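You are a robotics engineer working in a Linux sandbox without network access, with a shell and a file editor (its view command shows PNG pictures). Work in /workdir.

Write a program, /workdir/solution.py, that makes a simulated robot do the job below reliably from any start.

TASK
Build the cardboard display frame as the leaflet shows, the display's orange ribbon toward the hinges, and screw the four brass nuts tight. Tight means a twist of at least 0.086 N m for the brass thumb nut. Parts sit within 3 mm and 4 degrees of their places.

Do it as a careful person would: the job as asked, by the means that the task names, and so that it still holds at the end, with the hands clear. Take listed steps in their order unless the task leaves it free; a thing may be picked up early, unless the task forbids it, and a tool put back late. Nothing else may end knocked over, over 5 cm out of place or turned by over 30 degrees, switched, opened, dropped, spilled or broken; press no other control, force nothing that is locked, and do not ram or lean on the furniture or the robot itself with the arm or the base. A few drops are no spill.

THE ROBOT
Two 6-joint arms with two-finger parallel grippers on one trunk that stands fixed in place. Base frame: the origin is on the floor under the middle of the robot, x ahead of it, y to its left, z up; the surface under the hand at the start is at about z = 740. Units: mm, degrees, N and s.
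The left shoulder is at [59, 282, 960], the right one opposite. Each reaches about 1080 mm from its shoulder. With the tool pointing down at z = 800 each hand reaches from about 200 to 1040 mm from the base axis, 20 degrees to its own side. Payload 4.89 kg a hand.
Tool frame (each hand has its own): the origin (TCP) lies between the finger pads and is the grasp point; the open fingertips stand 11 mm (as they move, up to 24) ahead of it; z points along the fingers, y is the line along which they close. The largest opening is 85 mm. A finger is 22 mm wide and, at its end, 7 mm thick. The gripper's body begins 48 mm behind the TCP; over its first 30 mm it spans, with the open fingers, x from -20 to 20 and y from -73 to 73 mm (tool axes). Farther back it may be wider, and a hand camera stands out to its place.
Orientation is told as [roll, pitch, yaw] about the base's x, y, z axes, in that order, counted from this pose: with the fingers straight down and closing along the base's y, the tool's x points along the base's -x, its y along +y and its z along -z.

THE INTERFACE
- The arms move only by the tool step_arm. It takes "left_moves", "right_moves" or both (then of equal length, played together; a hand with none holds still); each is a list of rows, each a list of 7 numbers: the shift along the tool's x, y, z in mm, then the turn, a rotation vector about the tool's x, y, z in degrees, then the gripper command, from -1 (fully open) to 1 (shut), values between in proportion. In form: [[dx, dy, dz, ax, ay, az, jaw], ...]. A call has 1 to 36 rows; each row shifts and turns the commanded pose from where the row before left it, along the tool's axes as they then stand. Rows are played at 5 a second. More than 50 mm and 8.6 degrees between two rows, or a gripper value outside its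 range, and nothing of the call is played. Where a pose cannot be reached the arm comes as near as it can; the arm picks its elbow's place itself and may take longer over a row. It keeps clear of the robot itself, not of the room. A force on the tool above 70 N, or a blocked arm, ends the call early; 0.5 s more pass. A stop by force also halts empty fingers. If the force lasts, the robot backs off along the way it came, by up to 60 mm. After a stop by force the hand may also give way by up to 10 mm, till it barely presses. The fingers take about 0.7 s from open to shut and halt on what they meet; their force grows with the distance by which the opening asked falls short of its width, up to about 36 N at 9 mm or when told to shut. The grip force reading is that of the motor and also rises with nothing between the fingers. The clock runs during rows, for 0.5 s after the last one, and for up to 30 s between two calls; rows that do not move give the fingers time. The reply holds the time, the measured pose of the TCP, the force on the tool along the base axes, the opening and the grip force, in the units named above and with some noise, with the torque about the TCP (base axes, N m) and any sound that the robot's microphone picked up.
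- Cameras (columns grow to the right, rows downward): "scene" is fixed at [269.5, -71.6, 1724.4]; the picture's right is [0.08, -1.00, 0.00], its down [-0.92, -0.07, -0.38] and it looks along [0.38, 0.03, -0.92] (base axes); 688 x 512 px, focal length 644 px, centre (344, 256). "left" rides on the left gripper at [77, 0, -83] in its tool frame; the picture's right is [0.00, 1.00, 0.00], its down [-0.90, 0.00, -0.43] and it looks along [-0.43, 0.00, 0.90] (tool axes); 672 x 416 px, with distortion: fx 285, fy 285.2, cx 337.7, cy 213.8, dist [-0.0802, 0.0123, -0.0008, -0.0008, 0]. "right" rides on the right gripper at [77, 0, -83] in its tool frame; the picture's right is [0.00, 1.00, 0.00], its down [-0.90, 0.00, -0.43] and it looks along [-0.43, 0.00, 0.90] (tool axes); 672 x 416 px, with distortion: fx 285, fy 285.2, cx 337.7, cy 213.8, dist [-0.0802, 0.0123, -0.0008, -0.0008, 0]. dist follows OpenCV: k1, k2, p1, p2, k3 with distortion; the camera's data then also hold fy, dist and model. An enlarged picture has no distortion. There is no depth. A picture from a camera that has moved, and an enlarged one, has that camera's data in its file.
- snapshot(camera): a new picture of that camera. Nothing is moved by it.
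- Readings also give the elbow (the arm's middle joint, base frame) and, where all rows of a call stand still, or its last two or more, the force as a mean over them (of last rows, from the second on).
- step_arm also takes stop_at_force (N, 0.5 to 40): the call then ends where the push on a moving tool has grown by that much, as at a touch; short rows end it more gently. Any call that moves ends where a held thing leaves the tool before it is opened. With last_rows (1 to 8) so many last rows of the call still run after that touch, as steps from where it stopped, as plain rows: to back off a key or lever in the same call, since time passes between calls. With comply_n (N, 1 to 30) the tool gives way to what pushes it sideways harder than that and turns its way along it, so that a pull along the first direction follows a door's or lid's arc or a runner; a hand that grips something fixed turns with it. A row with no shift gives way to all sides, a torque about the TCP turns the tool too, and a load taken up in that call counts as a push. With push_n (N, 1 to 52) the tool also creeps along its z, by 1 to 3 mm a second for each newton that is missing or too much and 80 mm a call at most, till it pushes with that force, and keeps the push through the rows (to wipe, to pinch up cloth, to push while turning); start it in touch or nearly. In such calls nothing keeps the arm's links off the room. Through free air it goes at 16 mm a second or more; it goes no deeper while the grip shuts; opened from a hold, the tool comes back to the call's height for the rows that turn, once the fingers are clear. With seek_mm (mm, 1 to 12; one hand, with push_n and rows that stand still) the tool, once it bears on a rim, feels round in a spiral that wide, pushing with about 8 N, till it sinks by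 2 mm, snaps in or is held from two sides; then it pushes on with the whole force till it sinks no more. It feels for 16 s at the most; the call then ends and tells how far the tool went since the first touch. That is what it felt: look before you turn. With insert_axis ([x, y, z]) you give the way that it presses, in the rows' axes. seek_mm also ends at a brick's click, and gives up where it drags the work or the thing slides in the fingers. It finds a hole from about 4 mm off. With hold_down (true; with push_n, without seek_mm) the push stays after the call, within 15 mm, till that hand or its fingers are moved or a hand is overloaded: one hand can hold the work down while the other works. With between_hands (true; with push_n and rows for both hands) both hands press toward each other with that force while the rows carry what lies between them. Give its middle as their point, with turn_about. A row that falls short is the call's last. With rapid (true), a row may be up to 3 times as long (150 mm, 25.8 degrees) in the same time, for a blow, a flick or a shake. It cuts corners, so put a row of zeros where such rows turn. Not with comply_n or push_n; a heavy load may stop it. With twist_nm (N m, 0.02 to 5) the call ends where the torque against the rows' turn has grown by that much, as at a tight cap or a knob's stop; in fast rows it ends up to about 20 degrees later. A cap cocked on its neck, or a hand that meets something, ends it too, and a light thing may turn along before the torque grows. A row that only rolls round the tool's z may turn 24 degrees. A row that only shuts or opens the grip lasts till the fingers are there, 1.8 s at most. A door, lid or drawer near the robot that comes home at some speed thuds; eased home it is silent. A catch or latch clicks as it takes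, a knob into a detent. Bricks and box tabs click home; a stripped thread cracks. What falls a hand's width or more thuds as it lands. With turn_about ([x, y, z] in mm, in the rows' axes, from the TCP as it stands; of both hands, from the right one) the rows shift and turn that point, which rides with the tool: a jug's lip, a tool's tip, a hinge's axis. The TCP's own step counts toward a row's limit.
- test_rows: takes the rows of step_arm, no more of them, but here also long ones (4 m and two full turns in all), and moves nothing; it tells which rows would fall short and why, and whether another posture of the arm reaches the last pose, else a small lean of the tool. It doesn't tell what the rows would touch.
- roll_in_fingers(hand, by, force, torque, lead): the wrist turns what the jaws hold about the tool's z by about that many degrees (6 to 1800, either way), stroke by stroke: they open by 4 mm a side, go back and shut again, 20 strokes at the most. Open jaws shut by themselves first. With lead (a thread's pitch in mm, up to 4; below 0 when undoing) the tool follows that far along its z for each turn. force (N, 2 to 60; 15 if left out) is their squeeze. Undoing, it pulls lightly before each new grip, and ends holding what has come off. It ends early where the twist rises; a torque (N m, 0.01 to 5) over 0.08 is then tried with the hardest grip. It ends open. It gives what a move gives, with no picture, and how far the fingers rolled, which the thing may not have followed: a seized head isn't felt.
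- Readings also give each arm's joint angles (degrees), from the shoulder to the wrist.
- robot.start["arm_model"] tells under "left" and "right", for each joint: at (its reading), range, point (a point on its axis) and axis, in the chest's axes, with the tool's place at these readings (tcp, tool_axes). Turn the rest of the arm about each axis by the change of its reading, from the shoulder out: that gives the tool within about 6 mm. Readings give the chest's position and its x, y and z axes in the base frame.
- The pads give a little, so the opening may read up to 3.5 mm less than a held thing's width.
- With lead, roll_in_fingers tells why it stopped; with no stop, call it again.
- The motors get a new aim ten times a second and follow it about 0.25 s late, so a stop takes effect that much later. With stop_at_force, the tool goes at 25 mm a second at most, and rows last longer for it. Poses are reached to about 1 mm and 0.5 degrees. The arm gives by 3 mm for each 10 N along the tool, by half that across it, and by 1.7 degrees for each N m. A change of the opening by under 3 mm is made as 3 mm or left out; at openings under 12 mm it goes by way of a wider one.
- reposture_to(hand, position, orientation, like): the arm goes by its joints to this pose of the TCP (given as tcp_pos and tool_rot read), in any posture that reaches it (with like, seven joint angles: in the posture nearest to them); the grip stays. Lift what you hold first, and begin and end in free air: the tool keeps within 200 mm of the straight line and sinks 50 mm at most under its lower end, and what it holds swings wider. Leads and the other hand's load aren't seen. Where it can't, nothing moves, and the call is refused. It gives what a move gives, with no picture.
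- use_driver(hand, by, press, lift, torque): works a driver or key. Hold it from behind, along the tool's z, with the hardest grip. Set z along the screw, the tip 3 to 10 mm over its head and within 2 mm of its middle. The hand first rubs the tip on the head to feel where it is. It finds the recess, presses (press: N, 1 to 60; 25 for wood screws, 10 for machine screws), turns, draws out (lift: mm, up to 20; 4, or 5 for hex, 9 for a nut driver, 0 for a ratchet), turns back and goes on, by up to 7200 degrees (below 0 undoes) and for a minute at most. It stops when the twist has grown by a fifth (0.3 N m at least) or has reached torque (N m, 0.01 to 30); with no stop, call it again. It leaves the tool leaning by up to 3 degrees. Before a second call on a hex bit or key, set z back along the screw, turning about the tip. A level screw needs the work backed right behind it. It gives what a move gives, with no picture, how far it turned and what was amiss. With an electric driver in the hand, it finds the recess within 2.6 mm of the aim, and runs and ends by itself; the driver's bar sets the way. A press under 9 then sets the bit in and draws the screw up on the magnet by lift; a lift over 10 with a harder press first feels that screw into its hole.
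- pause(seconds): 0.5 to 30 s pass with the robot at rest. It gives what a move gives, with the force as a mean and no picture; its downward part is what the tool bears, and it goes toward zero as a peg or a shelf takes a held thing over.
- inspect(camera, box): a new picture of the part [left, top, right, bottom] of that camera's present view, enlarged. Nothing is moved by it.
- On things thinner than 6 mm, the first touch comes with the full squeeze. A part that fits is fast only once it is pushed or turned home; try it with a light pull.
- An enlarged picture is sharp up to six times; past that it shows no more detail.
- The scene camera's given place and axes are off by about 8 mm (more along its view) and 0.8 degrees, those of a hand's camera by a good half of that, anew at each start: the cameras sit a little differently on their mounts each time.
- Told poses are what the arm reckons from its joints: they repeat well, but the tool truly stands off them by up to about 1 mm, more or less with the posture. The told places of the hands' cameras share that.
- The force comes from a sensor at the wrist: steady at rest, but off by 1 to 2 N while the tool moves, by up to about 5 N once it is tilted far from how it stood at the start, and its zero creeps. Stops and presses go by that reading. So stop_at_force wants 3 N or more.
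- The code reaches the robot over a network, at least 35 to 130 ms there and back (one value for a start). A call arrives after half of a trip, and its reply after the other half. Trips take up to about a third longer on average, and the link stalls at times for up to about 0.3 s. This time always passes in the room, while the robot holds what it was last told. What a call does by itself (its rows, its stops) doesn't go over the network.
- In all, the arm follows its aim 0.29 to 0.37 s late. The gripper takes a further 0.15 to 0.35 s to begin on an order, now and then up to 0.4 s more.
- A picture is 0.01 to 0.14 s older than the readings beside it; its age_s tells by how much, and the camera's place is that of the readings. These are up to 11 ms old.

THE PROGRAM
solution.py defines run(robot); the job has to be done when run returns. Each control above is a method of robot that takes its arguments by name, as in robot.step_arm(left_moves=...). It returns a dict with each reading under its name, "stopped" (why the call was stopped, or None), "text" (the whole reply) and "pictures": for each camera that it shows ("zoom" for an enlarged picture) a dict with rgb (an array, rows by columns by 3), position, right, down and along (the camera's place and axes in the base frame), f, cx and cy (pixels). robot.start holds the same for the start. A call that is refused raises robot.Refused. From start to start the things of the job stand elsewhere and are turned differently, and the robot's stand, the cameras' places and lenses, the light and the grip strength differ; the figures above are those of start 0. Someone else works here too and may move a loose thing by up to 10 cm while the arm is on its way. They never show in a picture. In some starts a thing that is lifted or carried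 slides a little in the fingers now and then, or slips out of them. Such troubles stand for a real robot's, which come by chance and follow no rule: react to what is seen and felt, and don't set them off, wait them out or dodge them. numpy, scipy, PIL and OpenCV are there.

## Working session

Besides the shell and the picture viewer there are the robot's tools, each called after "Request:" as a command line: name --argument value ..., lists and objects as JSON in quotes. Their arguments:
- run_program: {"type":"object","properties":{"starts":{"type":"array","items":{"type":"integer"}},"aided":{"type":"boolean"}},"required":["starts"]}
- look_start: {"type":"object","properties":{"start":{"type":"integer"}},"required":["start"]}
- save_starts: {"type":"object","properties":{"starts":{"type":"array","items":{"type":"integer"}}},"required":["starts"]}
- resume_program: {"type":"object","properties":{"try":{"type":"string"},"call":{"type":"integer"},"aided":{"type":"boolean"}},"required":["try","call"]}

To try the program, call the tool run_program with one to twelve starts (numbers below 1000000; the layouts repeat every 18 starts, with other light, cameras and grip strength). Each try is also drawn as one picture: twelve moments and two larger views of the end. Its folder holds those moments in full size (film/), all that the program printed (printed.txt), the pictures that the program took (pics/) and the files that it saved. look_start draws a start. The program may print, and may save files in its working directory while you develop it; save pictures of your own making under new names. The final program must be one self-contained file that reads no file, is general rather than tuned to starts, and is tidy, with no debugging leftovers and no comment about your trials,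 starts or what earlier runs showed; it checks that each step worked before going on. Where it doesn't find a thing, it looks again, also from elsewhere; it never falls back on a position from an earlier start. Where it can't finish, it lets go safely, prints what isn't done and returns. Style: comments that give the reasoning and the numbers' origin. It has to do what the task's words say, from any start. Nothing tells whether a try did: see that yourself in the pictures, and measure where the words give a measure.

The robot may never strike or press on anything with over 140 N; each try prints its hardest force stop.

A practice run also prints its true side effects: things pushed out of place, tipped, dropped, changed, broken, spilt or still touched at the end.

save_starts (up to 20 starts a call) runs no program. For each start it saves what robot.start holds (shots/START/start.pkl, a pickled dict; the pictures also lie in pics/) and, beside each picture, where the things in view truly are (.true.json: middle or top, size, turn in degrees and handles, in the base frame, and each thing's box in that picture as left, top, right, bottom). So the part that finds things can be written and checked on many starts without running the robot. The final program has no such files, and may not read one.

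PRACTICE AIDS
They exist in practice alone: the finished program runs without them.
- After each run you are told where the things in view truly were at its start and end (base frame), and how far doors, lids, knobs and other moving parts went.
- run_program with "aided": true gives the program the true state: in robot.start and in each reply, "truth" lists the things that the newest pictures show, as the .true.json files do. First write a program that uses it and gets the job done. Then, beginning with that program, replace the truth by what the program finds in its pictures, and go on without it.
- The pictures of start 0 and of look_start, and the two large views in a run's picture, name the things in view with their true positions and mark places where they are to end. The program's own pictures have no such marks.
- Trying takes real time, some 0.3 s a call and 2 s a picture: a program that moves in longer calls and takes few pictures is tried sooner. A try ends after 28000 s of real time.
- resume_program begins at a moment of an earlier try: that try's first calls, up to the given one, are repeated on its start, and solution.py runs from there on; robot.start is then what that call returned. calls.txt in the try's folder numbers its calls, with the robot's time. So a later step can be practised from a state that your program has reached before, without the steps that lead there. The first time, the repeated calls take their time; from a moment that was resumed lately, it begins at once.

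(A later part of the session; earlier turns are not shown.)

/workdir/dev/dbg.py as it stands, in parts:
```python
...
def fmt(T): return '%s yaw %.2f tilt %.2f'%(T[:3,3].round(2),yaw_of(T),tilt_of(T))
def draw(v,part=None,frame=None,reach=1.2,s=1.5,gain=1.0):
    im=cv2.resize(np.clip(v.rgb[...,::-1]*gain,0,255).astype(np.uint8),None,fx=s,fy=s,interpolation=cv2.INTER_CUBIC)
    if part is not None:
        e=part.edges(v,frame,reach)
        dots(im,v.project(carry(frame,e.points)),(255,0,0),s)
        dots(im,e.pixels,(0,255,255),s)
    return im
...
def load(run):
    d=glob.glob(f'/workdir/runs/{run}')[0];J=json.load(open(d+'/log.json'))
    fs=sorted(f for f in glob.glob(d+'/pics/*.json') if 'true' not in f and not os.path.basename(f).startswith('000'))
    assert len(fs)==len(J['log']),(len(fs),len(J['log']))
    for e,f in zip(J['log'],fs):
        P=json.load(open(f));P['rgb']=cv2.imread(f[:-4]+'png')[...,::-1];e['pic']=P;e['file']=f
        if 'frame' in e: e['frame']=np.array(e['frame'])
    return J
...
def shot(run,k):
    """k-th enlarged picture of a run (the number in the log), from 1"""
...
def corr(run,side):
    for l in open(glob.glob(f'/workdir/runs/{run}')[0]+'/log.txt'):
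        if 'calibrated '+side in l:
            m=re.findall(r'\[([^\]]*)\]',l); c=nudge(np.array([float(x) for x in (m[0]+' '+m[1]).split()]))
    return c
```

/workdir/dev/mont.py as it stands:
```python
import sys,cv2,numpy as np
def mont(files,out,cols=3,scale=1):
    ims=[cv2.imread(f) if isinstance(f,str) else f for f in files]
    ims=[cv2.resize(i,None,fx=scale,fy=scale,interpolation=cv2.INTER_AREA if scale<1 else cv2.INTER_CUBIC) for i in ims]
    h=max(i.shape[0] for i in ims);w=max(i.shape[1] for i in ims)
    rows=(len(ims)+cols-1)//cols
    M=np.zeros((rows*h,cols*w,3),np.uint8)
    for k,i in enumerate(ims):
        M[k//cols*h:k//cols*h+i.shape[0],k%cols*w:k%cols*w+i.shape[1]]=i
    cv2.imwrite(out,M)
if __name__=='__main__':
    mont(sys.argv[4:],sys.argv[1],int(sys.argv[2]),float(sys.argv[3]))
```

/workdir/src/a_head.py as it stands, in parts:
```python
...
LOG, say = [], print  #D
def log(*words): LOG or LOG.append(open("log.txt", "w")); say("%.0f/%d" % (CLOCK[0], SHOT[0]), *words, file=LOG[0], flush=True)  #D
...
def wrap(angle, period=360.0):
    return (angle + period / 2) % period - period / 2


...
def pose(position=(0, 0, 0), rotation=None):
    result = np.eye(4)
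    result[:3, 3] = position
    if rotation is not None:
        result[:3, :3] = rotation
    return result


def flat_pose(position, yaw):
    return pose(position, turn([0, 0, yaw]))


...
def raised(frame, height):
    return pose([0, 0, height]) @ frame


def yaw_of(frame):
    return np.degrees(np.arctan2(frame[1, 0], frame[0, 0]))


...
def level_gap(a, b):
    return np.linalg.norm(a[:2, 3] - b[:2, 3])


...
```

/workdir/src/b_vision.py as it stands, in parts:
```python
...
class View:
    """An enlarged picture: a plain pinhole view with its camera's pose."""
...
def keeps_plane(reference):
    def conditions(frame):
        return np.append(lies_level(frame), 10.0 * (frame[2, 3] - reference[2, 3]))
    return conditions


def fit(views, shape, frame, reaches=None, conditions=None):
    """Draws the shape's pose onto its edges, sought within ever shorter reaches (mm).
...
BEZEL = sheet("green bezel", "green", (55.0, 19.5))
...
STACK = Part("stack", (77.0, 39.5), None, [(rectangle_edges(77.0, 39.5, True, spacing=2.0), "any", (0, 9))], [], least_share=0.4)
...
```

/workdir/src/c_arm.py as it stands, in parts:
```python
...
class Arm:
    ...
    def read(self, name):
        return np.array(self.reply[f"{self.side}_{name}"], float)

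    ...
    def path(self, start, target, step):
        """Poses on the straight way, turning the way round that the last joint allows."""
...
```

```bash
cd /workdir && cat src/c_arm.py; cat src/a_head.py
```

```text
# ---------------------------------------------------------------- an arm and its camera

# Carried things and fingertips stay above this: a nut just begun on its stud reaches 41 mm.
CLEAR_Z = TABLE_Z + 54.0


def finger_reach(opening):
    """How far the fingertips stand ahead of the TCP: they swing on 57 mm links, 11 to 24 mm."""
    return 24.3 - 57.15 * (0.995 - np.sqrt(1 - (opening / 114.3 - 0.096) ** 2))


def fingertips(tool, opening):
    """The corners of the two 22 mm by 7 mm finger ends."""
    sides = [sign * (opening / 2 + thickness) for sign in (-1, 1) for thickness in (0.0, 7.0)]
    return carry(tool, grid_points((-11.0, 11.0), sides) + finger_reach(opening) * UP)


class Arm:
    def __init__(self, robot, side):
        self.robot, self.side = robot, side
        self.reply = robot.start
        self.aim, self.at_rest = self.tool, True
        self.opening = FULL_OPEN
        # Where to put back what the hand holds if a step fails.
        self.way_back = None
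        picture = robot.start["pictures"][side]
        self.lens = {key: picture[key] for key in ("f", "cx", "cy", "dist")}
        self.size = np.array(np.shape(picture["rgb"])[1::-1])
        self.mount = inverse(self.tool) @ View(picture).told
        self.correction = np.eye(4)
        model = robot.start["arm_model"][side]
        points, axes = np.array(model["point"]), np.array(model["axis"])
        self.base = points[0] + robot.start["chest position"]
        in_plane = points - np.outer(points @ axes[1], axes[1])
        self.length = np.linalg.norm(in_plane[3] - in_plane[0]) + np.linalg.norm(in_plane[4] - in_plane[3])
        self.wrist_link = abs((points[6] - points[4]) @ axes[5])
        self.side_step = (points[5] - points[0]) @ axes[1]
        self.hand_length = (np.array(model["tcp"]) - points[5]) @ np.array(model["tool_axes"][2])
        self.outward = np.sign(self.base[1])
        # Here the arm is out of the other one's way and out of the scene camera's view of the work.
        self.rest = pose([self.base[0] + 320.0, self.base[1] + 30.0 * self.outward, TABLE_Z + 260.0], tool_axes(0.0))

    def read(self, name):
        return np.array(self.reply[f"{self.side}_{name}"], float)

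    @property
    def tool(self):
        rotation = Rotation.from_euler("xyz", self.read("tool_rot"), degrees=True).as_matrix()
        return pose(self.read("tcp_pos"), rotation @ TOOL_DOWN)

    def posture(self, tool):
        """For a tool pose: reach to spare, the last joint's turn, the arm's bearing, wrist housings."""
        wrist = tool[:3, 3] - self.hand_length * tool[:3, 2]
        span = wrist - self.base
        distance = max(np.hypot(span[0], span[1]), abs(self.side_step) + 1)
        bearing = np.degrees(np.arctan2(span[1], span[0]) - np.arcsin(self.side_step / distance))
        across = heading(bearing + 90.0)
        link = unit(np.cross(tool[:3, 2], across))
        fore_end = wrist - self.wrist_link * link - self.side_step * across
        stretch = np.linalg.norm(fore_end - self.base)
        twist = np.degrees(np.arctan2(link @ tool[:3, 1], -link @ tool[:3, 0]))
        return min(self.length - stretch, stretch - 200.0), twist, bearing, np.array([wrist, wrist - self.wrist_link * link, fore_end])

    def bearing(self, point):
        return self.posture(pose(point, TOOL_DOWN))[2]

    def reaches(self, tool):
        """The last joint ends at 175 degrees either way."""
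        spare, twist = self.posture(tool)[:2]
        return spare > 8.0 and abs(twist) < 166.0

    def strain(self, tool):
        """How little the pose suits this arm: near the end of its reach, or far on the other's side."""
        return max(0.0, 50.0 - self.posture(tool)[0]) / 5 + max(0.0, -self.outward * tool[1, 3] - 60.0) / 20

    def path(self, start, target, step):
        """Poses on the straight way, turning the way round that the last joint allows."""
        z = start[:3, :3].T @ target[:3, 2]
        axis = np.cross(UP, z)
        swing = axis * np.degrees(np.arctan2(np.linalg.norm(axis), z[2])) / (np.linalg.norm(axis) + 1e-12)
        spin = rotvec_of((start[:3, :3] @ turn(swing)).T @ target[:3, :3])[2]
        (_, twist0, bearing0, _), (_, twist1, bearing1, _) = self.posture(start), self.posture(target)
        wanted = twist1 - twist0 - (bearing1 - bearing0)
        spin = wanted + wrap(spin - wanted)
        shift = target[:3, 3] - start[:3, 3]
        count = int(max(np.linalg.norm(shift) / step, np.hypot(np.linalg.norm(swing), spin) / 8.0)) + 1
        return [pose(start[:3, 3] + t * shift, start[:3, :3] @ turn(t * swing) @ turn([0, 0, t * spin]))
                for t in np.arange(1, count + 1) / count]

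    def call(self, control, **arguments):
        """Gives why the call was stopped, or None. The robot keeps its aim from call to call,
        unless it was stopped or fell short."""
        try:
            self.reply = getattr(self.robot, control)(**arguments)
        except self.robot.Refused as refusal:
            self.aim = self.tool
            raise Trouble(f"the robot refused {control}: {refusal}") from refusal
        self.at_rest = control == "pause"
        distance, angle = gap(self.aim, self.tool)
        if self.reply["stopped"] or distance > 2.0 or angle > 1.0:
            self.aim = self.tool
        if self.reply["stopped"]: log("   stop", self.side, self.reply["t"], self.reply["stopped"][:110], self.read("wrist_force"))  #D
        if "sound" in self.reply["text"] or "hear" in self.reply["text"]: log("   SOUND", [l for l in self.reply["text"].split("\n") if "sound" in l or "hear" in l])  #D
        CLOCK[0] = self.reply["t"]  #D
        return self.reply["stopped"]

    def play(self, poses, **options):
        for first in range(0, len(poses), 36):
            rows = []
            for target in poses[first:first + 36]:
                step = inverse(self.aim) @ target
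                rows.append(np.round([*step[:3, 3], *rotvec_of(step[:3, :3]), 1 - 2 * self.opening / FULL_OPEN], 4).tolist())
                self.aim = target
            stopped = self.call("step_arm", **{f"{self.side}_moves": rows}, **options)
            if stopped:
                return stopped
        return None

    def move(self, *targets, step=40.0, **options):
        legs = zip((self.aim,) + targets, targets)
        return self.play([waypoint for start, end in legs for waypoint in self.path(start, end, step)], **options)

    def settle(self, target):
        """The arm moves in whole mm along the tool's axes and sags a little; one more such step
        is made where it brings the tool nearer."""
        self.move(target, step=10.0)
        error = (inverse(self.tool) @ target)[:3, 3]
        if np.abs(error).max() > 0.65:
            self.move(self.aim @ pose(np.rint(error) * (np.abs(error) > 0.65)))

    def cleared(self, tool, hang=0.0):
        """The pose, raised if need be so that the fingertips, and a load that hangs lower, clear the work."""
        return raised(tool, max(0.0, CLEAR_Z + hang - fingertips(tool, self.opening)[:, 2].min()))

    def travel(self, target, hang=0.0):
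        """Up, across and down."""
        stops = [self.cleared(end, hang) for end in (self.aim, target) if self.cleared(end, hang)[2, 3] > end[2, 3] + 1.0]
        stopped = self.move(*stops, target, step=40.0 if self.way_back is None else 20.0)
        if stopped or gap(self.tool, target)[0] > 6.0:
            raise Trouble(f"the {self.side} hand did not get to {target[:3, 3].round()} ({stopped or 'it fell short'})")

    def lower(self, target, force):
        """Goes slowly to the target; tells whether it met something on the way."""
        stopped = self.move(target, step=3.0, stop_at_force=force)
        if stopped and "force" not in stopped:
            raise Trouble(stopped)
        return bool(stopped)

    def rise(self, height):
        stopped = self.move(raised(self.aim, height), step=10.0)
        if stopped:
            raise Trouble(stopped)

    def grip(self, opening):
        """Five rows give the fingers their 0.7 s and their delay. Gives the opening reached."""
        self.opening = opening
        self.play([self.aim] * 5)
        return float(self.read("grip_width"))

    def enlarge(self, box):
        """A picture's told place strays from the tool's by a mm or so with the posture. The hand
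        moves by the tool's readings, so the place is reckoned from these, once they are at rest."""
        if not self.at_rest:
            self.call("pause", seconds=0.5)
        picture = self.robot.inspect(camera=self.side, box=np.rint(box).astype(int).tolist())["pictures"]["zoom"]
        axes = np.array([picture["right"], picture["down"], picture["along"]]).T
        position = self.read("tcp_pos") + axes @ self.mount[:3, :3].T @ self.mount[:3, 3]
        SHOT[0] += 1  #D
        with open("poses.txt", "a") as file: say(SHOT[0], *position, file=file)  #D
        return View({**picture, "position": position}, self.correction)

    def look(self, points, margin):
        """An enlarged picture that takes in the points, with a margin in mm around them."""
        q = carry(inverse(self.tool @ self.mount @ self.correction), np.reshape(points, (-1, 3)))
        depth = np.maximum(q[:, 2:], 20.0)
        flat = np.clip(np.concatenate([(q[:, :2] + margin) / depth, (q[:, :2] - margin) / depth]), -1.4, 1.4)
        r2 = (flat ** 2).sum(1, keepdims=True)
        k1, k2 = self.lens["dist"][:2]
        pixels = flat * (1 + k1 * r2 + k2 * r2 ** 2) * self.lens["f"] + [self.lens["cx"], self.lens["cy"]]
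        low, high = np.clip(pixels.min(0), 0, self.size), np.clip(pixels.max(0), 0, self.size)
        # The box gets the picture's own shape, and six times is the most that shows more.
        half = self.size / 2 * np.clip(((high - low) / self.size).max(), 1 / 6, 1.0)
        middle = np.clip((low + high) / 2, half, self.size - half)
        return self.enlarge([*(middle - half), *(middle + half)])

    def tool_at(self, view):
        return view.told @ inverse(self.mount)

    def look_at_ends(self, frame, margin=14.0):
        """A sharp picture of each end of a part or of the plate."""
        return [self.look(carry(frame, end), margin) for end in (HOLES[:2], HOLES[2:])]

    def sharpen(self, part, frame):
        """A picture of a whole part tells its height to 2 mm; those of its ends tell it to 0.5."""
        return fit(self.look_at_ends(frame), part, frame, (1.5, 1.0, 0.7))[0]

    def calibration_poses(self, frame):
        """Views of a sheet from two heights, three sides and two slants, which together tell the
        camera's place on the hand apart from the sheet's place on the table."""
        middle, bearing = frame[:3, 3], self.bearing(frame[:3, 3])
        poses = []
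        for swing, height, lean, roll, aside in ((0, 150, 0, 0, 0), (-120, 150, 0, 0, 70), (-120, 50, 0, 0, 0), (0, 50, 0, 0, 0),
                                                 (120, 50, 0, 0, 0), (120, 150, 0, 0, -70), (30, 100, 25, 0, 0), (0, 100, 0, 22, 0)):
            axes = tool_axes(bearing + swing, lean, roll)
            poses.append(pose(middle - height * axes[:, 2] + aside * axes[:, 1], axes))
        return poses

    def calibrate(self, part, frame, poses):
        """The camera's told place is off by several mm; the holes have a quarter of one to spare."""
        self.correction = np.eye(4)
        views, found = [], []
        for tool in poses:
            self.travel(tool)
            view = self.look(carry(frame, part.corners), 18.0 if views else 45.0)
            seen = next(part.sight(view, frame, 45.0), None)
            if seen is None:
                raise Trouble(f"the {part.name} is no longer where it was seen")
            seen = seen @ flat_pose((0, 0, 0), 180.0 * (seen[:3, 0] @ frame[:3, 0] < 0))
            frame = frame if views else pose([*seen[:2, 3], frame[2, 3]], seen[:3, :3])
            views.append(view)
            found.append(part.edges(view, seen, 1.2))
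        correction = np.eye(4)

        def misfit(x):
            return np.concatenate([edge_misfit(view, frame @ nudge(x[6:]), edges, view.told @ correction @ nudge(x[:6]))
                                   for view, edges in zip(views, found)]), np.zeros(0)

        for softness in (3.0, 0.5, 0.15):
            x = solve(misfit, softness, np.zeros(12))
            correction, frame = correction @ nudge(x[:6]), frame @ nudge(x[6:])
            for view in views:
                view.camera = view.told @ correction
            found = [part.edges(view, frame, 1.2) for view in views]
        misfits = [np.abs(edge_misfit(view, frame, edges)) for view, edges in zip(views, found)]
        log("calibrated", self.side, part.name, len(views), correction[:3, 3].round(2), rotvec_of(correction[:3, :3]).round(2), fmt(frame), [(len(m), round(float(np.median(m)), 2)) for m in misfits])  #D
        if any((each < 0.35).sum() < 0.5 * part.least_edges for each in misfits):
            raise Trouble(f"the views of the {part.name} disagree")
        self.correction = correction


class Room:
    """Where the hands may go. Over the parts, and from them to the arms, the air is free. From
    25 mm outside that ground anything may stand that leans away at 55 degrees, as the leaflet does."""

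    # Balls round the fingers, the two knuckles, the gripper's body and the camera (tool axes).
    BALLS = np.array([[0, 0, 0], [0, 48, -55], [0, -48, -55], [0, 0, -90], [78, 0, -92]], float)
    RADII = np.array([14.0, 24.0, 24.0, 42.0, 26.0, 62.0, 62.0, 62.0])

    def __init__(self, arms):
        self.ground = np.array([arm.base[:2] for arm in arms], np.float32)
        self.plate = None

    def include(self, points):
        self.ground = cv2.convexHull(np.concatenate([self.ground, np.asarray(points, np.float32)[:, :2]]))[:, 0]

    def allows(self, arm, tool):
        if not arm.reaches(tool):
            return False
        centres = np.concatenate([carry(tool, self.BALLS), arm.posture(tool)[3]])
        heights = centres[:, 2] - TABLE_Z
        outside = np.array([-cv2.pointPolygonTest(self.ground, centre[:2].tolist(), True) for centre in centres])
        slope = np.radians(55.0)
        free = outside + self.RADII / np.sin(slope) < 25.0 + heights / np.tan(slope)
        # Loose parts and their rests are up to 16 mm high, the frame with its nuts 41 mm.
        floor = np.full(len(centres), 18.0)
        if self.plate is not None:
            beyond = np.maximum(np.abs(carry(inverse(self.plate), centres)[:, :2]) - PLATE.half, 0.0)
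            floor[np.linalg.norm(beyond, axis=1) < self.RADII] = 42.0
        return bool(free.all() and (heights - self.RADII > floor)[1:].all())

    def viewpoint(self, arm, point, height, yaw):
        """Fingers down over the point at that yaw, or as near to that as the arm and the room allow.
        The hand may stand back until the camera sees the point at 48 degrees, between the fingers."""
        options = itertools.product(np.arange(0.0, 1.1 * (83.0 + height) - 76.0, 20.0), range(-180, 180, 15))
        for back, swing in sorted(options, key=lambda option: option[0] + 1.5 * abs(option[1])):
            tool = pose(point + height * UP - back * heading(yaw + swing), tool_axes(yaw + swing))
            if self.allows(arm, tool):
                return tool
        raise Trouble(f"the {arm.side} hand cannot get a view of {point.round()}")

"""Builds the cardboard display frame and screws its four thumb nuts tight.

The leaflet's order is kept: two brown spacers on the back plate's studs, the display with its
ribbon toward the hinges, two white frames, the green bezel, four nuts. The scene camera tells
roughly where things lie; all that is touched is first measured by the hand's own camera.
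Lengths are in mm, angles in degrees. The parts' sizes are measured from enlarged pictures.
"""

import itertools
from collections import namedtuple
from contextlib import suppress
from functools import cached_property

import cv2
import numpy as np
from scipy import fft, ndimage
from scipy.spatial.transform import Rotation

TABLE_Z = 740.0
UP = np.array([0.0, 0.0, 1.0])
TOOL_DOWN = np.diag([-1.0, 1.0, -1.0])
FULL_OPEN = 85.0


CLOCK, SHOT = [0.0], [0]  #D
LOG, say = [], print  #D
def log(*words): LOG or LOG.append(open("log.txt", "w")); say("%.0f/%d" % (CLOCK[0], SHOT[0]), *words, file=LOG[0], flush=True)  #D
def print(*words): log("PRINT", *words); "Noticed" in str(words) or say(*words)  #D
def fmt(T): return "%s yaw %.2f tilt %.2f" % (T[:3, 3].round(2), yaw_of(T), tilt_of(T))  #D
np.set_printoptions(suppress=True, linewidth=200)  #D
class Recorder:  #D
    def __init__(self, robot):  #D
        self.robot, self.start, self.Refused = robot, robot.start, robot.Refused  #D
        self.keep("start", {}, robot.start)  #D
    def keep(self, name, arguments, reply):  #D
        slim = {k: v for k, v in reply.items() if k != "pictures"}  #D
        if name in ("start", "inspect"): slim["pictures"] = {c: {k: v for k, v in p.items() if k != "rgb"} for c, p in reply["pictures"].items()}  #D
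        with open("replies.pkl", "ab") as file: __import__("pickle").dump((name, arguments, slim), file)  #D
        return reply  #D
    def __getattr__(self, name): return lambda **arguments: self.keep(name, arguments, getattr(self.robot, name)(**arguments))  #D
class Trouble(Exception):
    """A step did not work; the text says what was seen or felt."""


# ---------------------------------------------------------------- poses (4 x 4 matrices)

def unit(v):
    return v / np.linalg.norm(v, axis=-1, keepdims=True)


def wrap(angle, period=360.0):
    return (angle + period / 2) % period - period / 2


def heading(yaw):
    return np.stack([np.cos(np.radians(yaw)), np.sin(np.radians(yaw)), np.zeros_like(yaw, float)], -1)


def turn(rotvec):
    return cv2.Rodrigues(np.radians(np.asarray(rotvec, float)))[0]


def rotvec_of(rotation):
    return Rotation.from_matrix(rotation).as_rotvec(degrees=True)


def pose(position=(0, 0, 0), rotation=None):
    result = np.eye(4)
    result[:3, 3] = position
    if rotation is not None:
        result[:3, :3] = rotation
    return result


def flat_pose(position, yaw):
    return pose(position, turn([0, 0, yaw]))


def nudge(six):
    """The pose of a shift (first three) and a rotation vector (last three)."""
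    return pose(six[:3], turn(six[3:]))


def inverse(frame):
    return pose(-frame[:3, :3].T @ frame[:3, 3], frame[:3, :3].T)


def carry(frame, points):
    return np.asarray(points, float) @ frame[:3, :3].T + frame[:3, 3]


def raised(frame, height):
    return pose([0, 0, height]) @ frame


def yaw_of(frame):
    return np.degrees(np.arctan2(frame[1, 0], frame[0, 0]))


def tilt_of(frame):
    return np.degrees(np.arccos(np.clip(frame[2, 2], -1, 1)))


def gap(a, b):
    """Distance and angle between two poses."""
    return np.linalg.norm(a[:3, 3] - b[:3, 3]), np.linalg.norm(rotvec_of(a[:3, :3].T @ b[:3, :3]))


def level_gap(a, b):
    return np.linalg.norm(a[:2, 3] - b[:2, 3])


def tool_axes(yaw, lean=0.0, roll=0.0):
    """Fingers down; a positive lean, about the closing line, lifts the camera's side."""
    return turn([0, 0, yaw]) @ TOOL_DOWN @ turn([0, lean, 0]) @ turn([roll, 0, 0])
```

```bash
cd /workdir && cat > /tmp/t1.py <<'E'
exec(open('/workdir/dev/dbg.py').read())
ims=[]
for run,k,side,p,yaw in (('031_start10',217,'left',[726.3,23.2,747.3],-45.8),('031_start1',222,'right',[662.1,26.2,746.2],-31.9),('031_start1',273,'left',[661.4,25.7,746.2],-32.2),('031_start102',227,'left',None,0)):
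    if p is None: continue
    v=View(shot(run,k),corr(run,side))
    face=flat_pose(np.array(p)+[0,0,18],yaw)
    f,sh=fit([v],STACK,face,(6.,4.,2.),keeps_plane(face)); say(run,k,fmt(f),sh, STACK.least_edges)
    f2,sh2=fit([v],BEZEL,face,None,keeps_plane(face)); say('  bezel',fmt(f2),sh2)
    f3,sh3=fit([v],BEZEL,face,None,lies_level); say('  bezel free',fmt(f3),sh3)
    ims.append(draw(v,STACK,f,2.0,1.3)); ims.append(draw(v,BEZEL,f2,1.2,1.3))
mont(ims,'view/a.png',2)
E
python /tmp/t1.py
```

```text
031_start10 217 [727.18  22.13 765.34] yaw -45.30 tilt 0.05 0.4424778761061947 135.6
  bezel [727.31  22.12 765.31] yaw -45.85 tilt 0.03 0.5094339622641509
  bezel free [727.16  22.31 765.67] yaw -45.83 tilt 0.01 0.47641509433962265
031_start1 222 [661.92  26.32 764.24] yaw -32.22 tilt 0.03 0.3185840707964602 135.6
  bezel [661.81  26.53 764.2 ] yaw -32.00 tilt 0.00 0.4481132075471698
  bezel free [661.82  26.53 764.22] yaw -32.01 tilt 0.00 0.4481132075471698
031_start1 273 [661.35  26.09 764.24] yaw -31.94 tilt 0.03 0.3185840707964602 135.6
  bezel [661.77  25.78 764.2 ] yaw -31.97 tilt 0.01 0.41509433962264153
  bezel free [662.08  25.57 763.74] yaw -32.01 tilt 0.01 0.41037735849056606
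```

View /workdir/view/a.png

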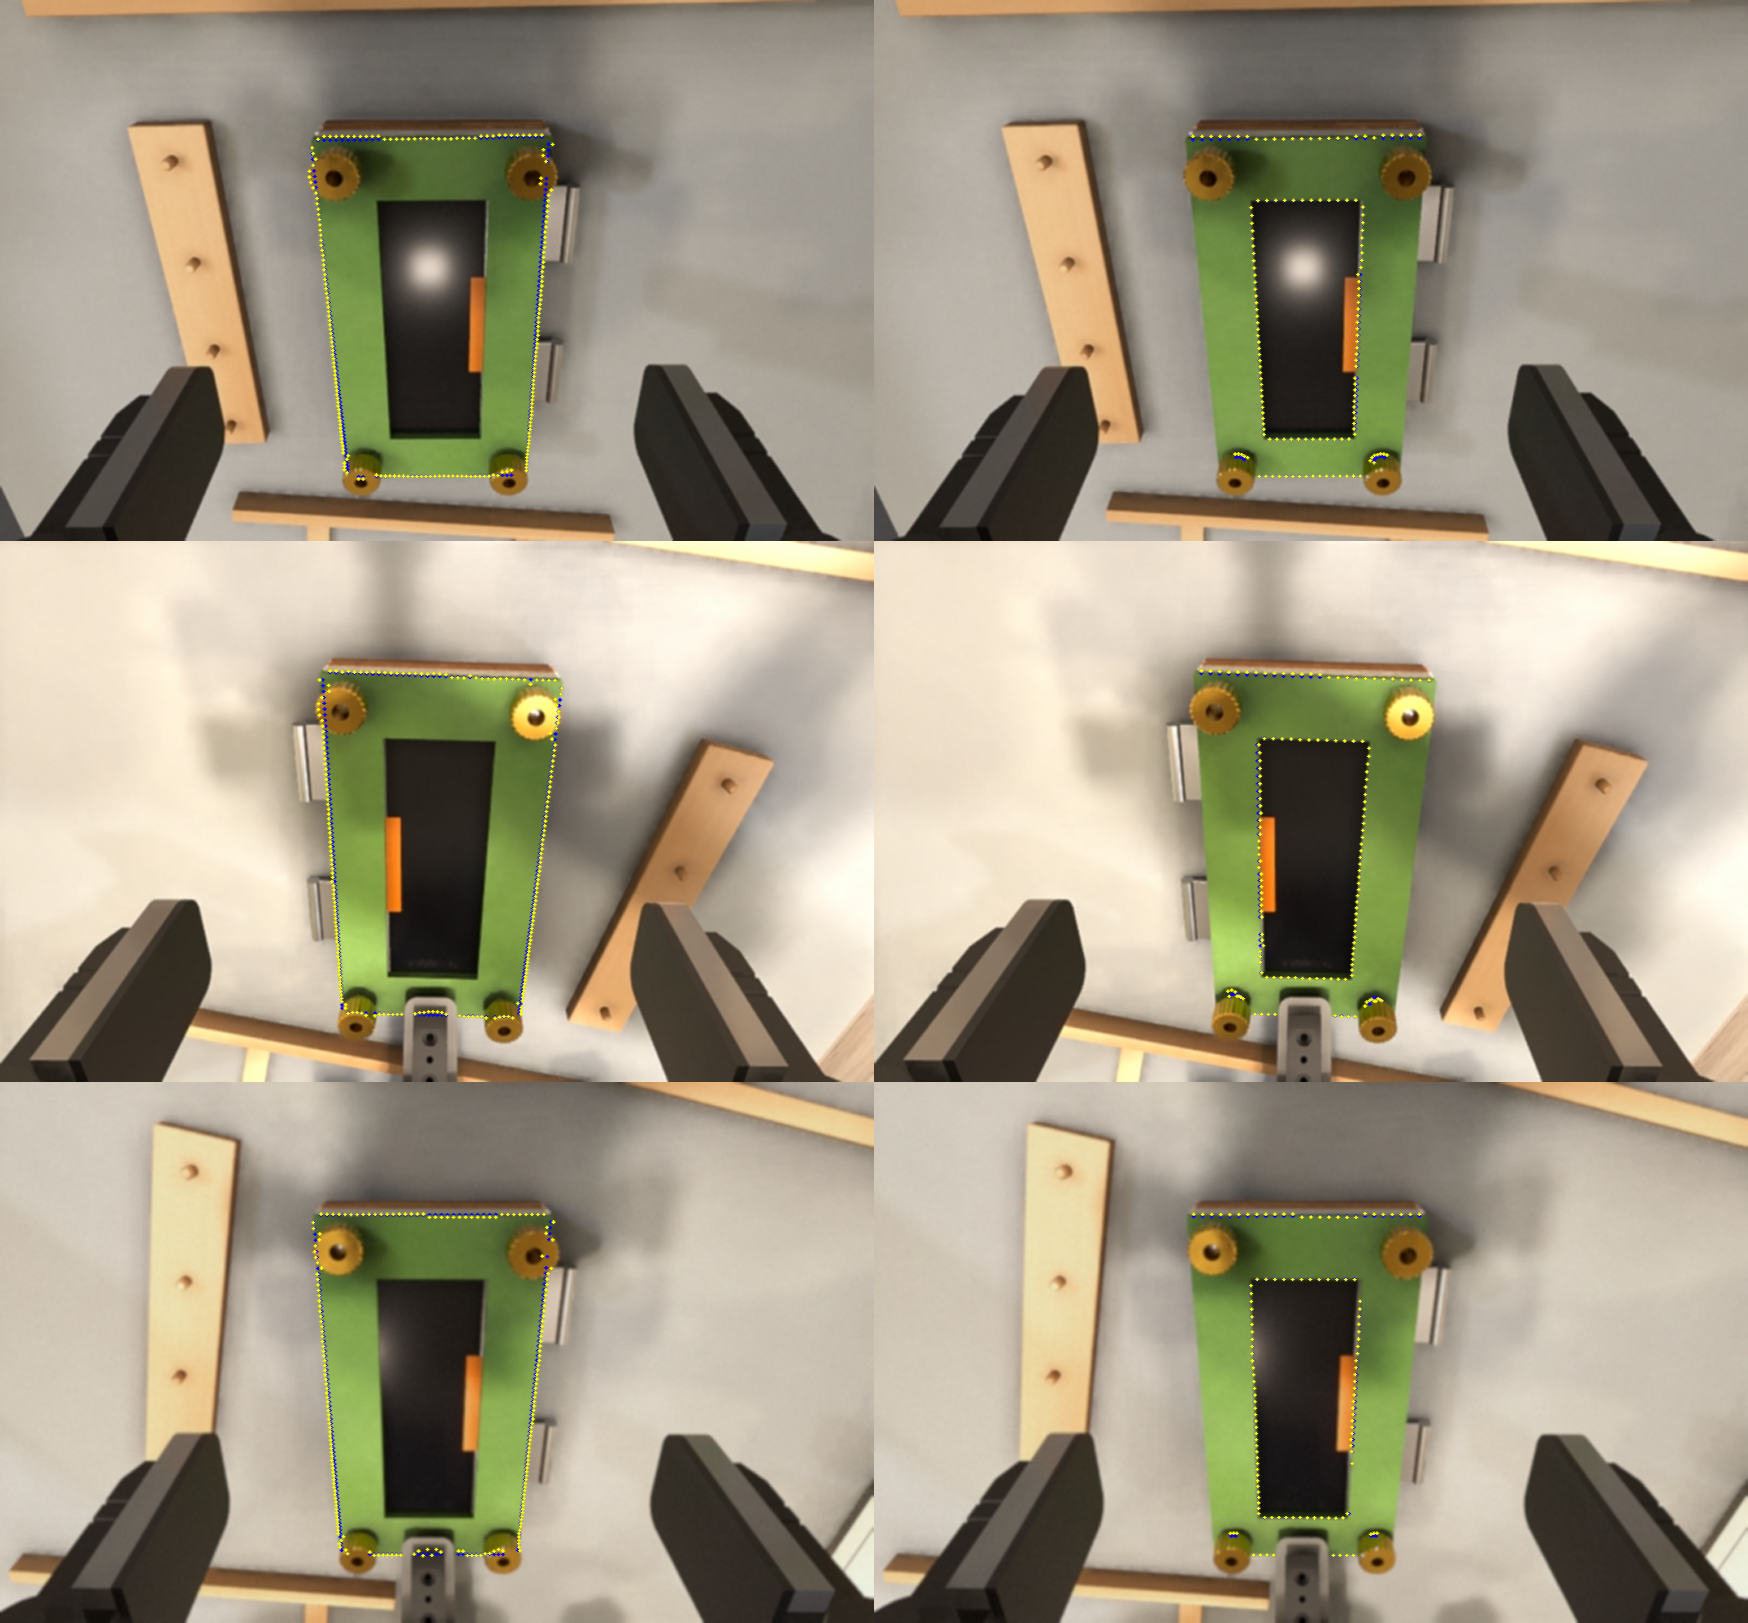

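```bash
cd /workdir && cat dev/ed.py && cat > /tmp/t2.py <<'E'
exec(open('/workdir/dev/dbg.py').read())
# all wide views of the finished stack, from the logs
rows=[]
for d in sorted(glob.glob('runs/03[01]_*'))+sorted(glob.glob('runs/026_*')):
    run=os.path.basename(d)
    if not os.path.exists(d+'/log.txt') or not os.path.exists(d+'/state.pkl'): continue
    L=open(d+'/log.txt').read().split('\n'); t0=pickle.load(open(d+'/state.pkl','rb'))['t']
    prev=None;res=[]
    for i,l in enumerate(L):
        m=re.match(r'(\d+)/(\d+) plate (\w+) \[([^\]]*)\] yaw (\S+) tilt \S+ share (\S+)',l)
        if not m: continue
        t,k,side,p,yaw,sh=int(m[1]),int(m[2]),m[3],np.array(m[4].split(),float),float(m[5]),float(m[6])
        if t>t0 and prev is not None:
            kk=k if sh==0 else k-2
            try: v=View(shot(run,kk),corr(run,side))
            except Exception as e: continue
            face=raised(prev,18.0); o=[]
            for r in (0.12,0.5):
                STACK.roughness=r
                f,s=fit([v],STACK,face,(6.,4.,2.),keeps_plane(face)); o.append(s)
            res.append((o[0],o[1],level_gap(f,pose(p)) if sh else 0,abs(wrap(yaw_of(f)-yaw)) if sh else 0))
        if sh>0.33: prev=flat_pose(p,yaw)
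    if res:
        res=np.array(res);say(run,len(res),'min',res[:,:2].min(0).round(2),'med',np.median(res[:,:2],0).round(2),'maxgap',res[:,2:].max(0).round(2))
E
python /tmp/t2.py
```

```text
def sub(p,old,new,n=1):
    p='/workdir/src/'+p
    s=open(p).read(); assert s.count(old)>=1,(p,old); assert n!=1 or s.count(old)==1,(p,old,s.count(old)); open(p,'w').write(s.replace(old,new))
def cut(p,a,b,new):
    p='/workdir/src/'+p
    s=open(p).read(); assert s.count(a)==1,(p,a,s.count(a)); i=s.index(a); j=s.index(b,i) if b else len(s); open(p,'w').write(s[:i]+new+s[j:])
A,B,C,D,E,F='a_head.py b_vision.py c_arm.py d_bench.py e_layers.py f_nuts.py'.split()
030_start106 14 min [0.33 0.58] med [0.45 0.77] maxgap [0.61 0.66]
030_start117 14 min [0.33 0.64] med [0.44 0.81] maxgap [0.7  0.39]
030_start130 15 min [0.33 0.41] med [0.45 0.83] maxgap [0.62 0.44]
030_start133 15 min [0.28 0.58] med [0.46 0.85] maxgap [0.82 0.21]
030_start14 14 min [0.33 0.57] med [0.46 0.82] maxgap [0.54 0.45]
031_start1 24 min [0.32 0.63] med [0.43 0.85] maxgap [0.74 0.3 ]
031_start10 15 min [0.25 0.54] med [0.5  0.77] maxgap [0.75 0.35]
031_start102 19 min [0.31 0.45] med [0.45 0.85] maxgap [0.49 0.27]
031_start103 16 min [0.27 0.55] med [0.5  0.88] maxgap [0.87 0.26]
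031_start107 44 min [0.28 0.58] med [0.55 0.84] maxgap [0.68 0.27]
031_start6 21 min [0.31 0.62] med [0.46 0.82] maxgap [0.62 0.33]
026_start0 24 min [0.21 0.36] med [0.45 0.59] maxgap [2.47 1.61]
026_start11 15 min [0.27 0.47] med [0.43 0.83] maxgap [1.42 0.53]
026_start3 21 min [0.28 0.56] med [0.49 0.85] maxgap [0.54 0.54]
026_start5 16 min [0.26 0.73] med [0.44 0.82] maxgap [0.62 0.39]
026_start8 17 min [0.26 0.55] med [0.48 0.85] maxgap [0.53 0.19]
```

```bash
cd /workdir && grep -n "" runs/031_start107/log.txt | sed -n '112,260p' | grep -v "joint\|stroke\|near studs" | cut -c1-190
```

```text
112:398/139    nut on stud 1 [ 0.36 -0.51 28.67] yaw 44.39 tilt 1.83 share 0.97 off expected [-0.16 -0.92  0.63]
114:408/142 plate right [681.85  34.5  746.54] yaw -44.84 tilt 0.00 share 0.77
115:416/146 nut right [ 576.39 -110.02  747.  ] yaw 0.00 tilt 0.59 share 0.97 miss 0.2 [ 576.4 -110.4  750.6]
116:419/147    over nut [ 576.27 -109.96  746.98] yaw 0.01 tilt 1.40 share 1.00 tool [ 576.39 -110.02  768.03] yaw -105.00 tilt 180.00 put lean 0.0
117:428/148    nut held [-0.26  0.02 20.74] yaw -104.61 tilt 178.21 share 0.96 was [-0.11  0.   20.62] free [-1.58  0.09 22.43] yaw -104.61 tilt 178.33 w 15.6 19.3
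118:428/148    stop right 430.1 stopped in row 5 (right hand): the held thing left the tool; the commanded pose is now the measured one [ 0.7  0.1 -0.5]
119:430/148 PRINT Noticed: the right hand did not get to [656. 104. 823.] (stopped in row 5 (right hand): the held thing left the tool; the commanded pose is now the measured one).
120:430/148 TROUBLE in next_nut
121:441/157 overview plate [679.35  33.1  737.83] yaw -44.69 tilt 0.12
122:441/157 spots [[538.0, -69.0], [682.0, -113.0], [810.0, 140.0], [1009.0, 261.0]]
124:449/160 plate right [681.8   34.56 746.79] yaw -44.86 tilt 0.00 share 0.75
125:456/164 nut right [547.77 -69.62 744.16] yaw 0.00 tilt 179.15 share 0.91 miss 0.3 [547.8 -69.9 747.3]
126:460/165    over nut [547.45 -69.73 744.17] yaw -0.12 tilt 175.04 share 0.81 tool [555.25 -56.67 764.54] yaw -120.00 tilt 130.00 put lean -25.0
127:468/166    nut held [-5.17  0.08 24.55] yaw -114.27 tilt 41.73 share 0.76 was [-5.23  0.   24.46] free [-5.27  0.16 24.72] yaw -115.11 tilt 41.42 w 15.6 19.0
128:468/166    lay anew [572.31 -58.71 769.61] yaw -120.00 tilt 155.00 nut [579.77 -45.62 749.55] yaw -15.64 tilt 113.29
129:468/166    stop right 471.4 stopped in row 14 (right hand): the held thing left the tool; the commanded pose is now the measured one [ 0.7 -2.  -0.9]
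130:471/166 PRINT Noticed: the right hand did not get to [572. -59. 790.] (stopped in row 14 (right hand): the held thing left the tool; the commanded pose is now the measured one).
131:471/166 TROUBLE in next_nut
132:483/175 overview plate [679.26  33.1  737.96] yaw -44.70 tilt 0.12
133:483/175 spots [[581.0, -45.0], [682.0, -113.0], [810.0, 140.0], [1009.0, 261.0]]
135:492/178 plate right [681.8   34.57 746.9 ] yaw -44.86 tilt 0.01 share 0.73
136:500/182 nut right [590.88 -45.28 744.25] yaw -0.00 tilt 179.12 share 0.93 miss 0.1 [590.4 -45.6 748.6]
137:506/183    over nut [590.52 -44.78 744.26] yaw 0.15 tilt 173.83 share 0.79 tool [601.45 -55.85 764.63] yaw 135.00 tilt 130.00 put lean -25.0
138:514/184    nut held [-7.21  0.08 25.19] yaw 126.56 tilt 41.93 share 0.78 was [-7.47  0.   24.87] free [-6.91 -0.15 25.02] yaw 128.34 tilt 40.11 w 15.6 18.9
139:514/184    lay anew [546.68 -17.18 769.44] yaw 135.00 tilt 155.00 nut [558.88 -29.28 749.66] yaw 23.93 tilt 113.07
140:518/184    stop right 520.4 stopped in row 8 (right hand): the force on the tool changed by as much as was asked; the commanded pose now l [2.4 0.7 1.2]
142:527/187 plate right [682.    34.67 746.69] yaw -44.88 tilt 0.00 share 0.75
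143:535/191 nut right [555.94 -25.07 748.62] yaw 44.42 tilt 89.23 share 0.56 miss 0.0 [555.9 -26.3 750.9]
144:535/191 PRINT Noticed: what seemed to be a nut does not show as one from close by.
145:535/191 TROUBLE in next_nut
146:544/200 overview plate [679.61  33.11 737.4 ] yaw -44.67 tilt 0.12
147:544/200 spots [[682.0, -113.0], [810.0, 140.0], [1009.0, 261.0], [548.0, -26.0]]
149:553/203 plate right [682.03  34.48 746.52] yaw -44.87 tilt 0.00 share 0.76
150:561/207 nut right [ 692.39 -114.27  747.6 ] yaw 0.01 tilt 0.83 share 0.97 miss 0.2 [ 692.4 -114.4  750.6]
151:564/208    over nut [ 692.58 -114.45  747.58] yaw 0.01 tilt 1.35 share 1.00 tool [ 692.39 -114.27  768.63] yaw -120.00 tilt 180.00 put lean 0.0
152:572/209    nut held [ 0.15 -0.03 21.76] yaw -119.71 tilt 178.24 share 0.93 was [ 0.12  0.   21.62] free [-1.7   0.08 24.13] yaw -119.71 tilt 178.38 w 15.6 19.7
154:577/211    nut held [ 0.09  0.07 21.86] yaw -119.69 tilt 177.33 share 0.83 was [ 0.15 -0.03 21.76] free [-1.27  0.18 23.62] yaw -119.67 tilt 177.00 w 15.6 18.7
155:580/211    stop right 581.1 stopped in row 4 (right hand): the force on the tool changed by as much as was asked; the commanded pose now l [ 0.7 -0.5  0.8]
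156:581/211    on stud 3 touched True sunk 3.09 [-0.15 -0.75] [ 0.7 -0.5  0.8]
159:602/212    nut on stud 3 [-0.19 -1.39 28.74] yaw 44.85 tilt 1.94 share 0.92 off expected [-0.06 -0.33  0.13]
161:611/215 plate left [681.3   34.76 746.15] yaw -44.28 tilt 0.00 share 0.69
162:618/219 nut left [823.28 142.99 746.35] yaw -0.00 tilt 0.87 share 0.97 miss 0.4 [823.5 142.9 748.4]
163:622/220    over nut [823.26 143.28 746.34] yaw 0.00 tilt 1.42 share 1.00 tool [823.28 142.99 767.38] yaw -90.00 tilt 180.00 put lean 0.0
164:631/221    nut held [-0.17 -0.01 21.45] yaw -90.19 tilt 177.81 share 0.97 was [-0.14  0.   21.36] free [-1.06  0.02 22.67] yaw -90.19 tilt 177.64 w 16.1 19.3
166:635/223    nut held [-0.19 -0.01 21.49] yaw -90.18 tilt 176.74 share 0.68 was [-0.17 -0.01 21.45] free [-0.52  0.   21.94] yaw -90.16 tilt 175.85 w 16.1 19.1
167:636/223    stop left 638.0 stopped in row 4 (left hand): the force on the tool changed by as much as was asked; the commanded pose now li [ 0.1 -0.3  1.1]
168:638/223    on stud 0 touched True sunk 3.93 [0.11 0.57] [ 0.1 -0.3  1.1]
171:659/224    nut on stud 0 [-1.74 -0.04 28.37] yaw 44.26 tilt 1.90 share 0.96 off expected [ 0.26  0.16 -0.49]
173:665/227 plate left [681.69  37.75 746.16] yaw -45.72 tilt 0.00 share 0.60
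174:665/227 PRINT Noticed: the left hand cannot get a view of [1009.  261.  752.].
175:665/227 TROUBLE in next_nut
176:674/236 overview plate [680.25  34.93 736.81] yaw -45.61 tilt 0.10
177:674/236 spots [[548.0, -26.0], [1009.0, 261.0]]
178:692/248 overview plate None
179:692/248 spots [[548.0, -26.0], [1009.0, 261.0], [555.0, -23.0]]
180:692/248 overview plate [696.63  22.12 747.48] yaw -45.46 tilt 0.04
181:692/248 spots [[729.0, -39.0], [776.0, 6.0], [693.0, 58.0], [711.0, 39.0], [548.0, -26.0], [1009.0, 261.0], [555.0, -23.0], [555.0, -24.0]]
183:702/251 plate right [681.99  36.25 746.28] yaw -45.80 tilt 0.00 share 0.61
184:710/255 nut right [706.31 -33.63 775.5 ] yaw 0.00 tilt 0.72 share 0.91 miss 0.2 [706.4 -32.6 775.3]
185:712/256    nut on stud 1 [-1.03 -0.37 28.9 ] yaw 45.80 tilt 0.90 share 0.93 off expected [-0.11 -0.   -0.33]
187:721/259 plate left [681.69  37.5  746.2 ] yaw -45.77 tilt 0.00 share 0.59
188:728/263 nut left [750.65  10.55 774.79] yaw 0.01 tilt 2.07 share 0.91 miss 0.1 [750.7  10.5 775.2]
189:731/264    nut on stud 0 [-0.53 -0.31 28.09] yaw 45.78 tilt 1.86 share 0.96 off expected [ 0.09  0.02 -0.49]
191:735/267 plate left [681.77  37.59 746.01] yaw -45.76 tilt 0.00 share 0.58
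192:742/271 nut left [655.97 107.89 775.17] yaw 0.01 tilt 2.26 share 0.92 miss 0.1 [656.2 107.9 774.7]
193:744/272    nut on stud 3 [-0.22 -0.27 28.63] yaw 45.76 tilt 1.79 share 0.98 off expected [ 0.23  0.01 -0.54]
195:748/275 plate left [681.56  37.72 746.07] yaw -45.73 tilt 0.00 share 0.60
196:755/279 nut left [750.42  10.46 774.75] yaw 0.02 tilt 2.62 share 0.96 miss 0.6 [750.    9.9 777.9]
197:757/280    nut on stud 0 [-0.31 -0.49 28.71] yaw 45.73 tilt 1.72 share 0.94 off expected [0.23 0.08 0.02]
198:761/289 overview plate [680.27  34.93 736.78] yaw -45.61 tilt 0.10
199:761/289 spots [[548.0, -26.0], [1009.0, 261.0]]
200:779/301 overview plate None
201:779/301 spots [[548.0, -26.0], [1009.0, 261.0], [555.0, -23.0]]
202:779/301 overview plate [695.75  21.96 748.55] yaw -45.56 tilt 0.04
203:779/301 spots [[729.0, -39.0], [776.0, 5.0], [711.0, 39.0], [693.0, 58.0], [548.0, -26.0], [1009.0, 261.0], [555.0, -23.0], [555.0, -24.0]]
205:788/304 plate right [682.    36.62 746.72] yaw -45.81 tilt 0.00 share 0.60
206:796/308 nut right [706.42 -33.86 775.62] yaw -0.00 tilt 1.59 share 0.89 miss 0.1 [706.2 -33.5 777.4]
207:798/309    nut on stud 1 [-0.47 -0.49 28.58] yaw 45.82 tilt 1.19 share 0.90 off expected [ 0.08  0.1  -0.32]
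208:802/318 overview plate [680.07  34.93 737.1 ] yaw -45.63 tilt 0.10
209:802/318 spots [[548.0, -26.0], [1009.0, 261.0]]
210:820/330 overview plate None
211:820/330 spots [[548.0, -26.0], [1009.0, 261.0], [555.0, -22.0]]
212:820/330 overview plate [684.82  41.29 723.28] yaw -45.76 tilt 0.01
213:820/330 spots [[776.0, 6.0], [693.0, 58.0], [711.0, 39.0], [548.0, -26.0], [1009.0, 261.0], [555.0, -22.0], [729.0, -39.0], [555.0, -24.0]]
215:829/333 plate left [681.67  37.63 746.13] yaw -45.73 tilt 0.00 share 0.60
216:836/337 nut left [750.59  10.39 774.92] yaw -0.01 tilt 1.97 share 0.94 miss 0.3 [750.8  10.6 774.4]
217:838/338    nut on stud 0 [-0.22 -0.45 28.52] yaw 45.73 tilt 1.78 share 0.94 off expected [ 0.27  0.02 -0.27]
218:842/347 overview plate [680.05  34.93 737.13] yaw -45.64 tilt 0.10
219:842/347 spots [[548.0, -26.0], [1009.0, 261.0]]
220:860/359 overview plate None
221:860/359 spots [[548.0, -26.0], [1009.0, 261.0], [555.0, -23.0]]
222:860/359 overview plate None
223:860/359 spots [[711.0, 39.0], [693.0, 57.0], [548.0, -26.0], [1009.0, 261.0], [555.0, -23.0], [555.0, -24.0]]
225:869/362 plate left [681.66  37.66 746.03] yaw -45.75 tilt 0.00 share 0.59
226:876/366 nut left [663.32  72.95 823.89] yaw 0.00 tilt 0.00 share 0.00 miss 13.3 [663.3  73.  823.9]
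227:876/366 PRINT Noticed: what seemed to be a nut does not show as one from close by.
228:876/366 TROUBLE in next_nut
229:885/375 overview plate [680.12  34.93 737.03] yaw -45.63 tilt 0.10
230:885/375 spots [[548.0, -26.0], [1009.0, 261.0]]
231:903/387 overview plate None
232:903/387 spots [[548.0, -26.0], [1009.0, 261.0], [555.0, -23.0]]
233:903/387 overview plate None
234:903/387 spots [[693.0, 57.0], [548.0, -26.0], [1009.0, 261.0], [555.0, -23.0], [555.0, -24.0], [712.0, 38.0]]
236:912/390 plate left [681.8   37.57 746.14] yaw -45.73 tilt 0.00 share 0.60
237:918/394 nut left [656.28 108.08 774.2 ] yaw -0.01 tilt 2.62 share 0.90 miss 0.1 [656.4 107.4 775.5]
238:920/395    nut on stud 3 [-0.56  0.07 28.31] yaw 45.72 tilt 1.80 share 0.98 off expected [-0.09  0.28  0.25]
239:924/404 overview plate [680.11  34.89 736.99] yaw -45.67 tilt 0.10
240:924/404 spots [[548.0, -26.0], [1009.0, 261.0]]
241:942/416 overview plate None
242:942/416 spots [[548.0, -26.0], [1009.0, 261.0], [555.0, -23.0]]
243:942/416 overview plate [696.27  21.9  748.11] yaw -45.43 tilt 0.04
244:942/416 spots [[548.0, -26.0], [1009.0, 261.0], [555.0, -23.0], [729.0, -39.0], [555.0, -24.0], [776.0, 6.0], [693.0, 58.0], [711.0, 39.0]]
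245:942/416 overview plate [681.69  38.06 747.65] yaw -45.65 tilt 0.07
246:942/416 spots [[960.0, 357.0], [548.0, -26.0], [1009.0, 261.0], [555.0, -23.0], [729.0, -39.0], [555.0, -24.0], [776.0, 6.0], [693.0, 58.0], [557.0, -23.0], [711.0, 39.0]]
248:952/419 plate left [681.67  37.76 746.02] yaw -45.73 tilt 0.00 share 0.60
249:952/419 PRINT Noticed: the left hand cannot get a view of [960. 357. 752.].
250:952/419 TROUBLE in next_nut
251:961/428 overview plate [680.18  34.92 736.93] yaw -45.62 tilt 0.10
252:961/428 spots [[548.0, -26.0], [1009.0, 261.0]]
253:979/440 overview plate None
254:979/440 spots [[646.0, 118.0], [548.0, -26.0], [1009.0, 261.0], [555.0, -23.0]]
256:986/443 plate left [681.55  37.69 745.99] yaw -45.79 tilt 0.00 share 0.57
257:993/447 nut left [655.98 107.97 775.02] yaw -0.01 tilt 1.10 share 0.97 miss 0.0 [656.1 107.8 774.8]
258:995/448    nut on stud 3 [ 0.05 -0.15 28.62] yaw 45.77 tilt 1.77 share 0.97 off expected [ 0.31 -0.07 -0.41]
259:998/457 overview plate [679.98  34.94 737.26] yaw -45.64 tilt 0.10
260:998/457 spots [[548.0, -26.0], [1009.0, 261.0]]
```

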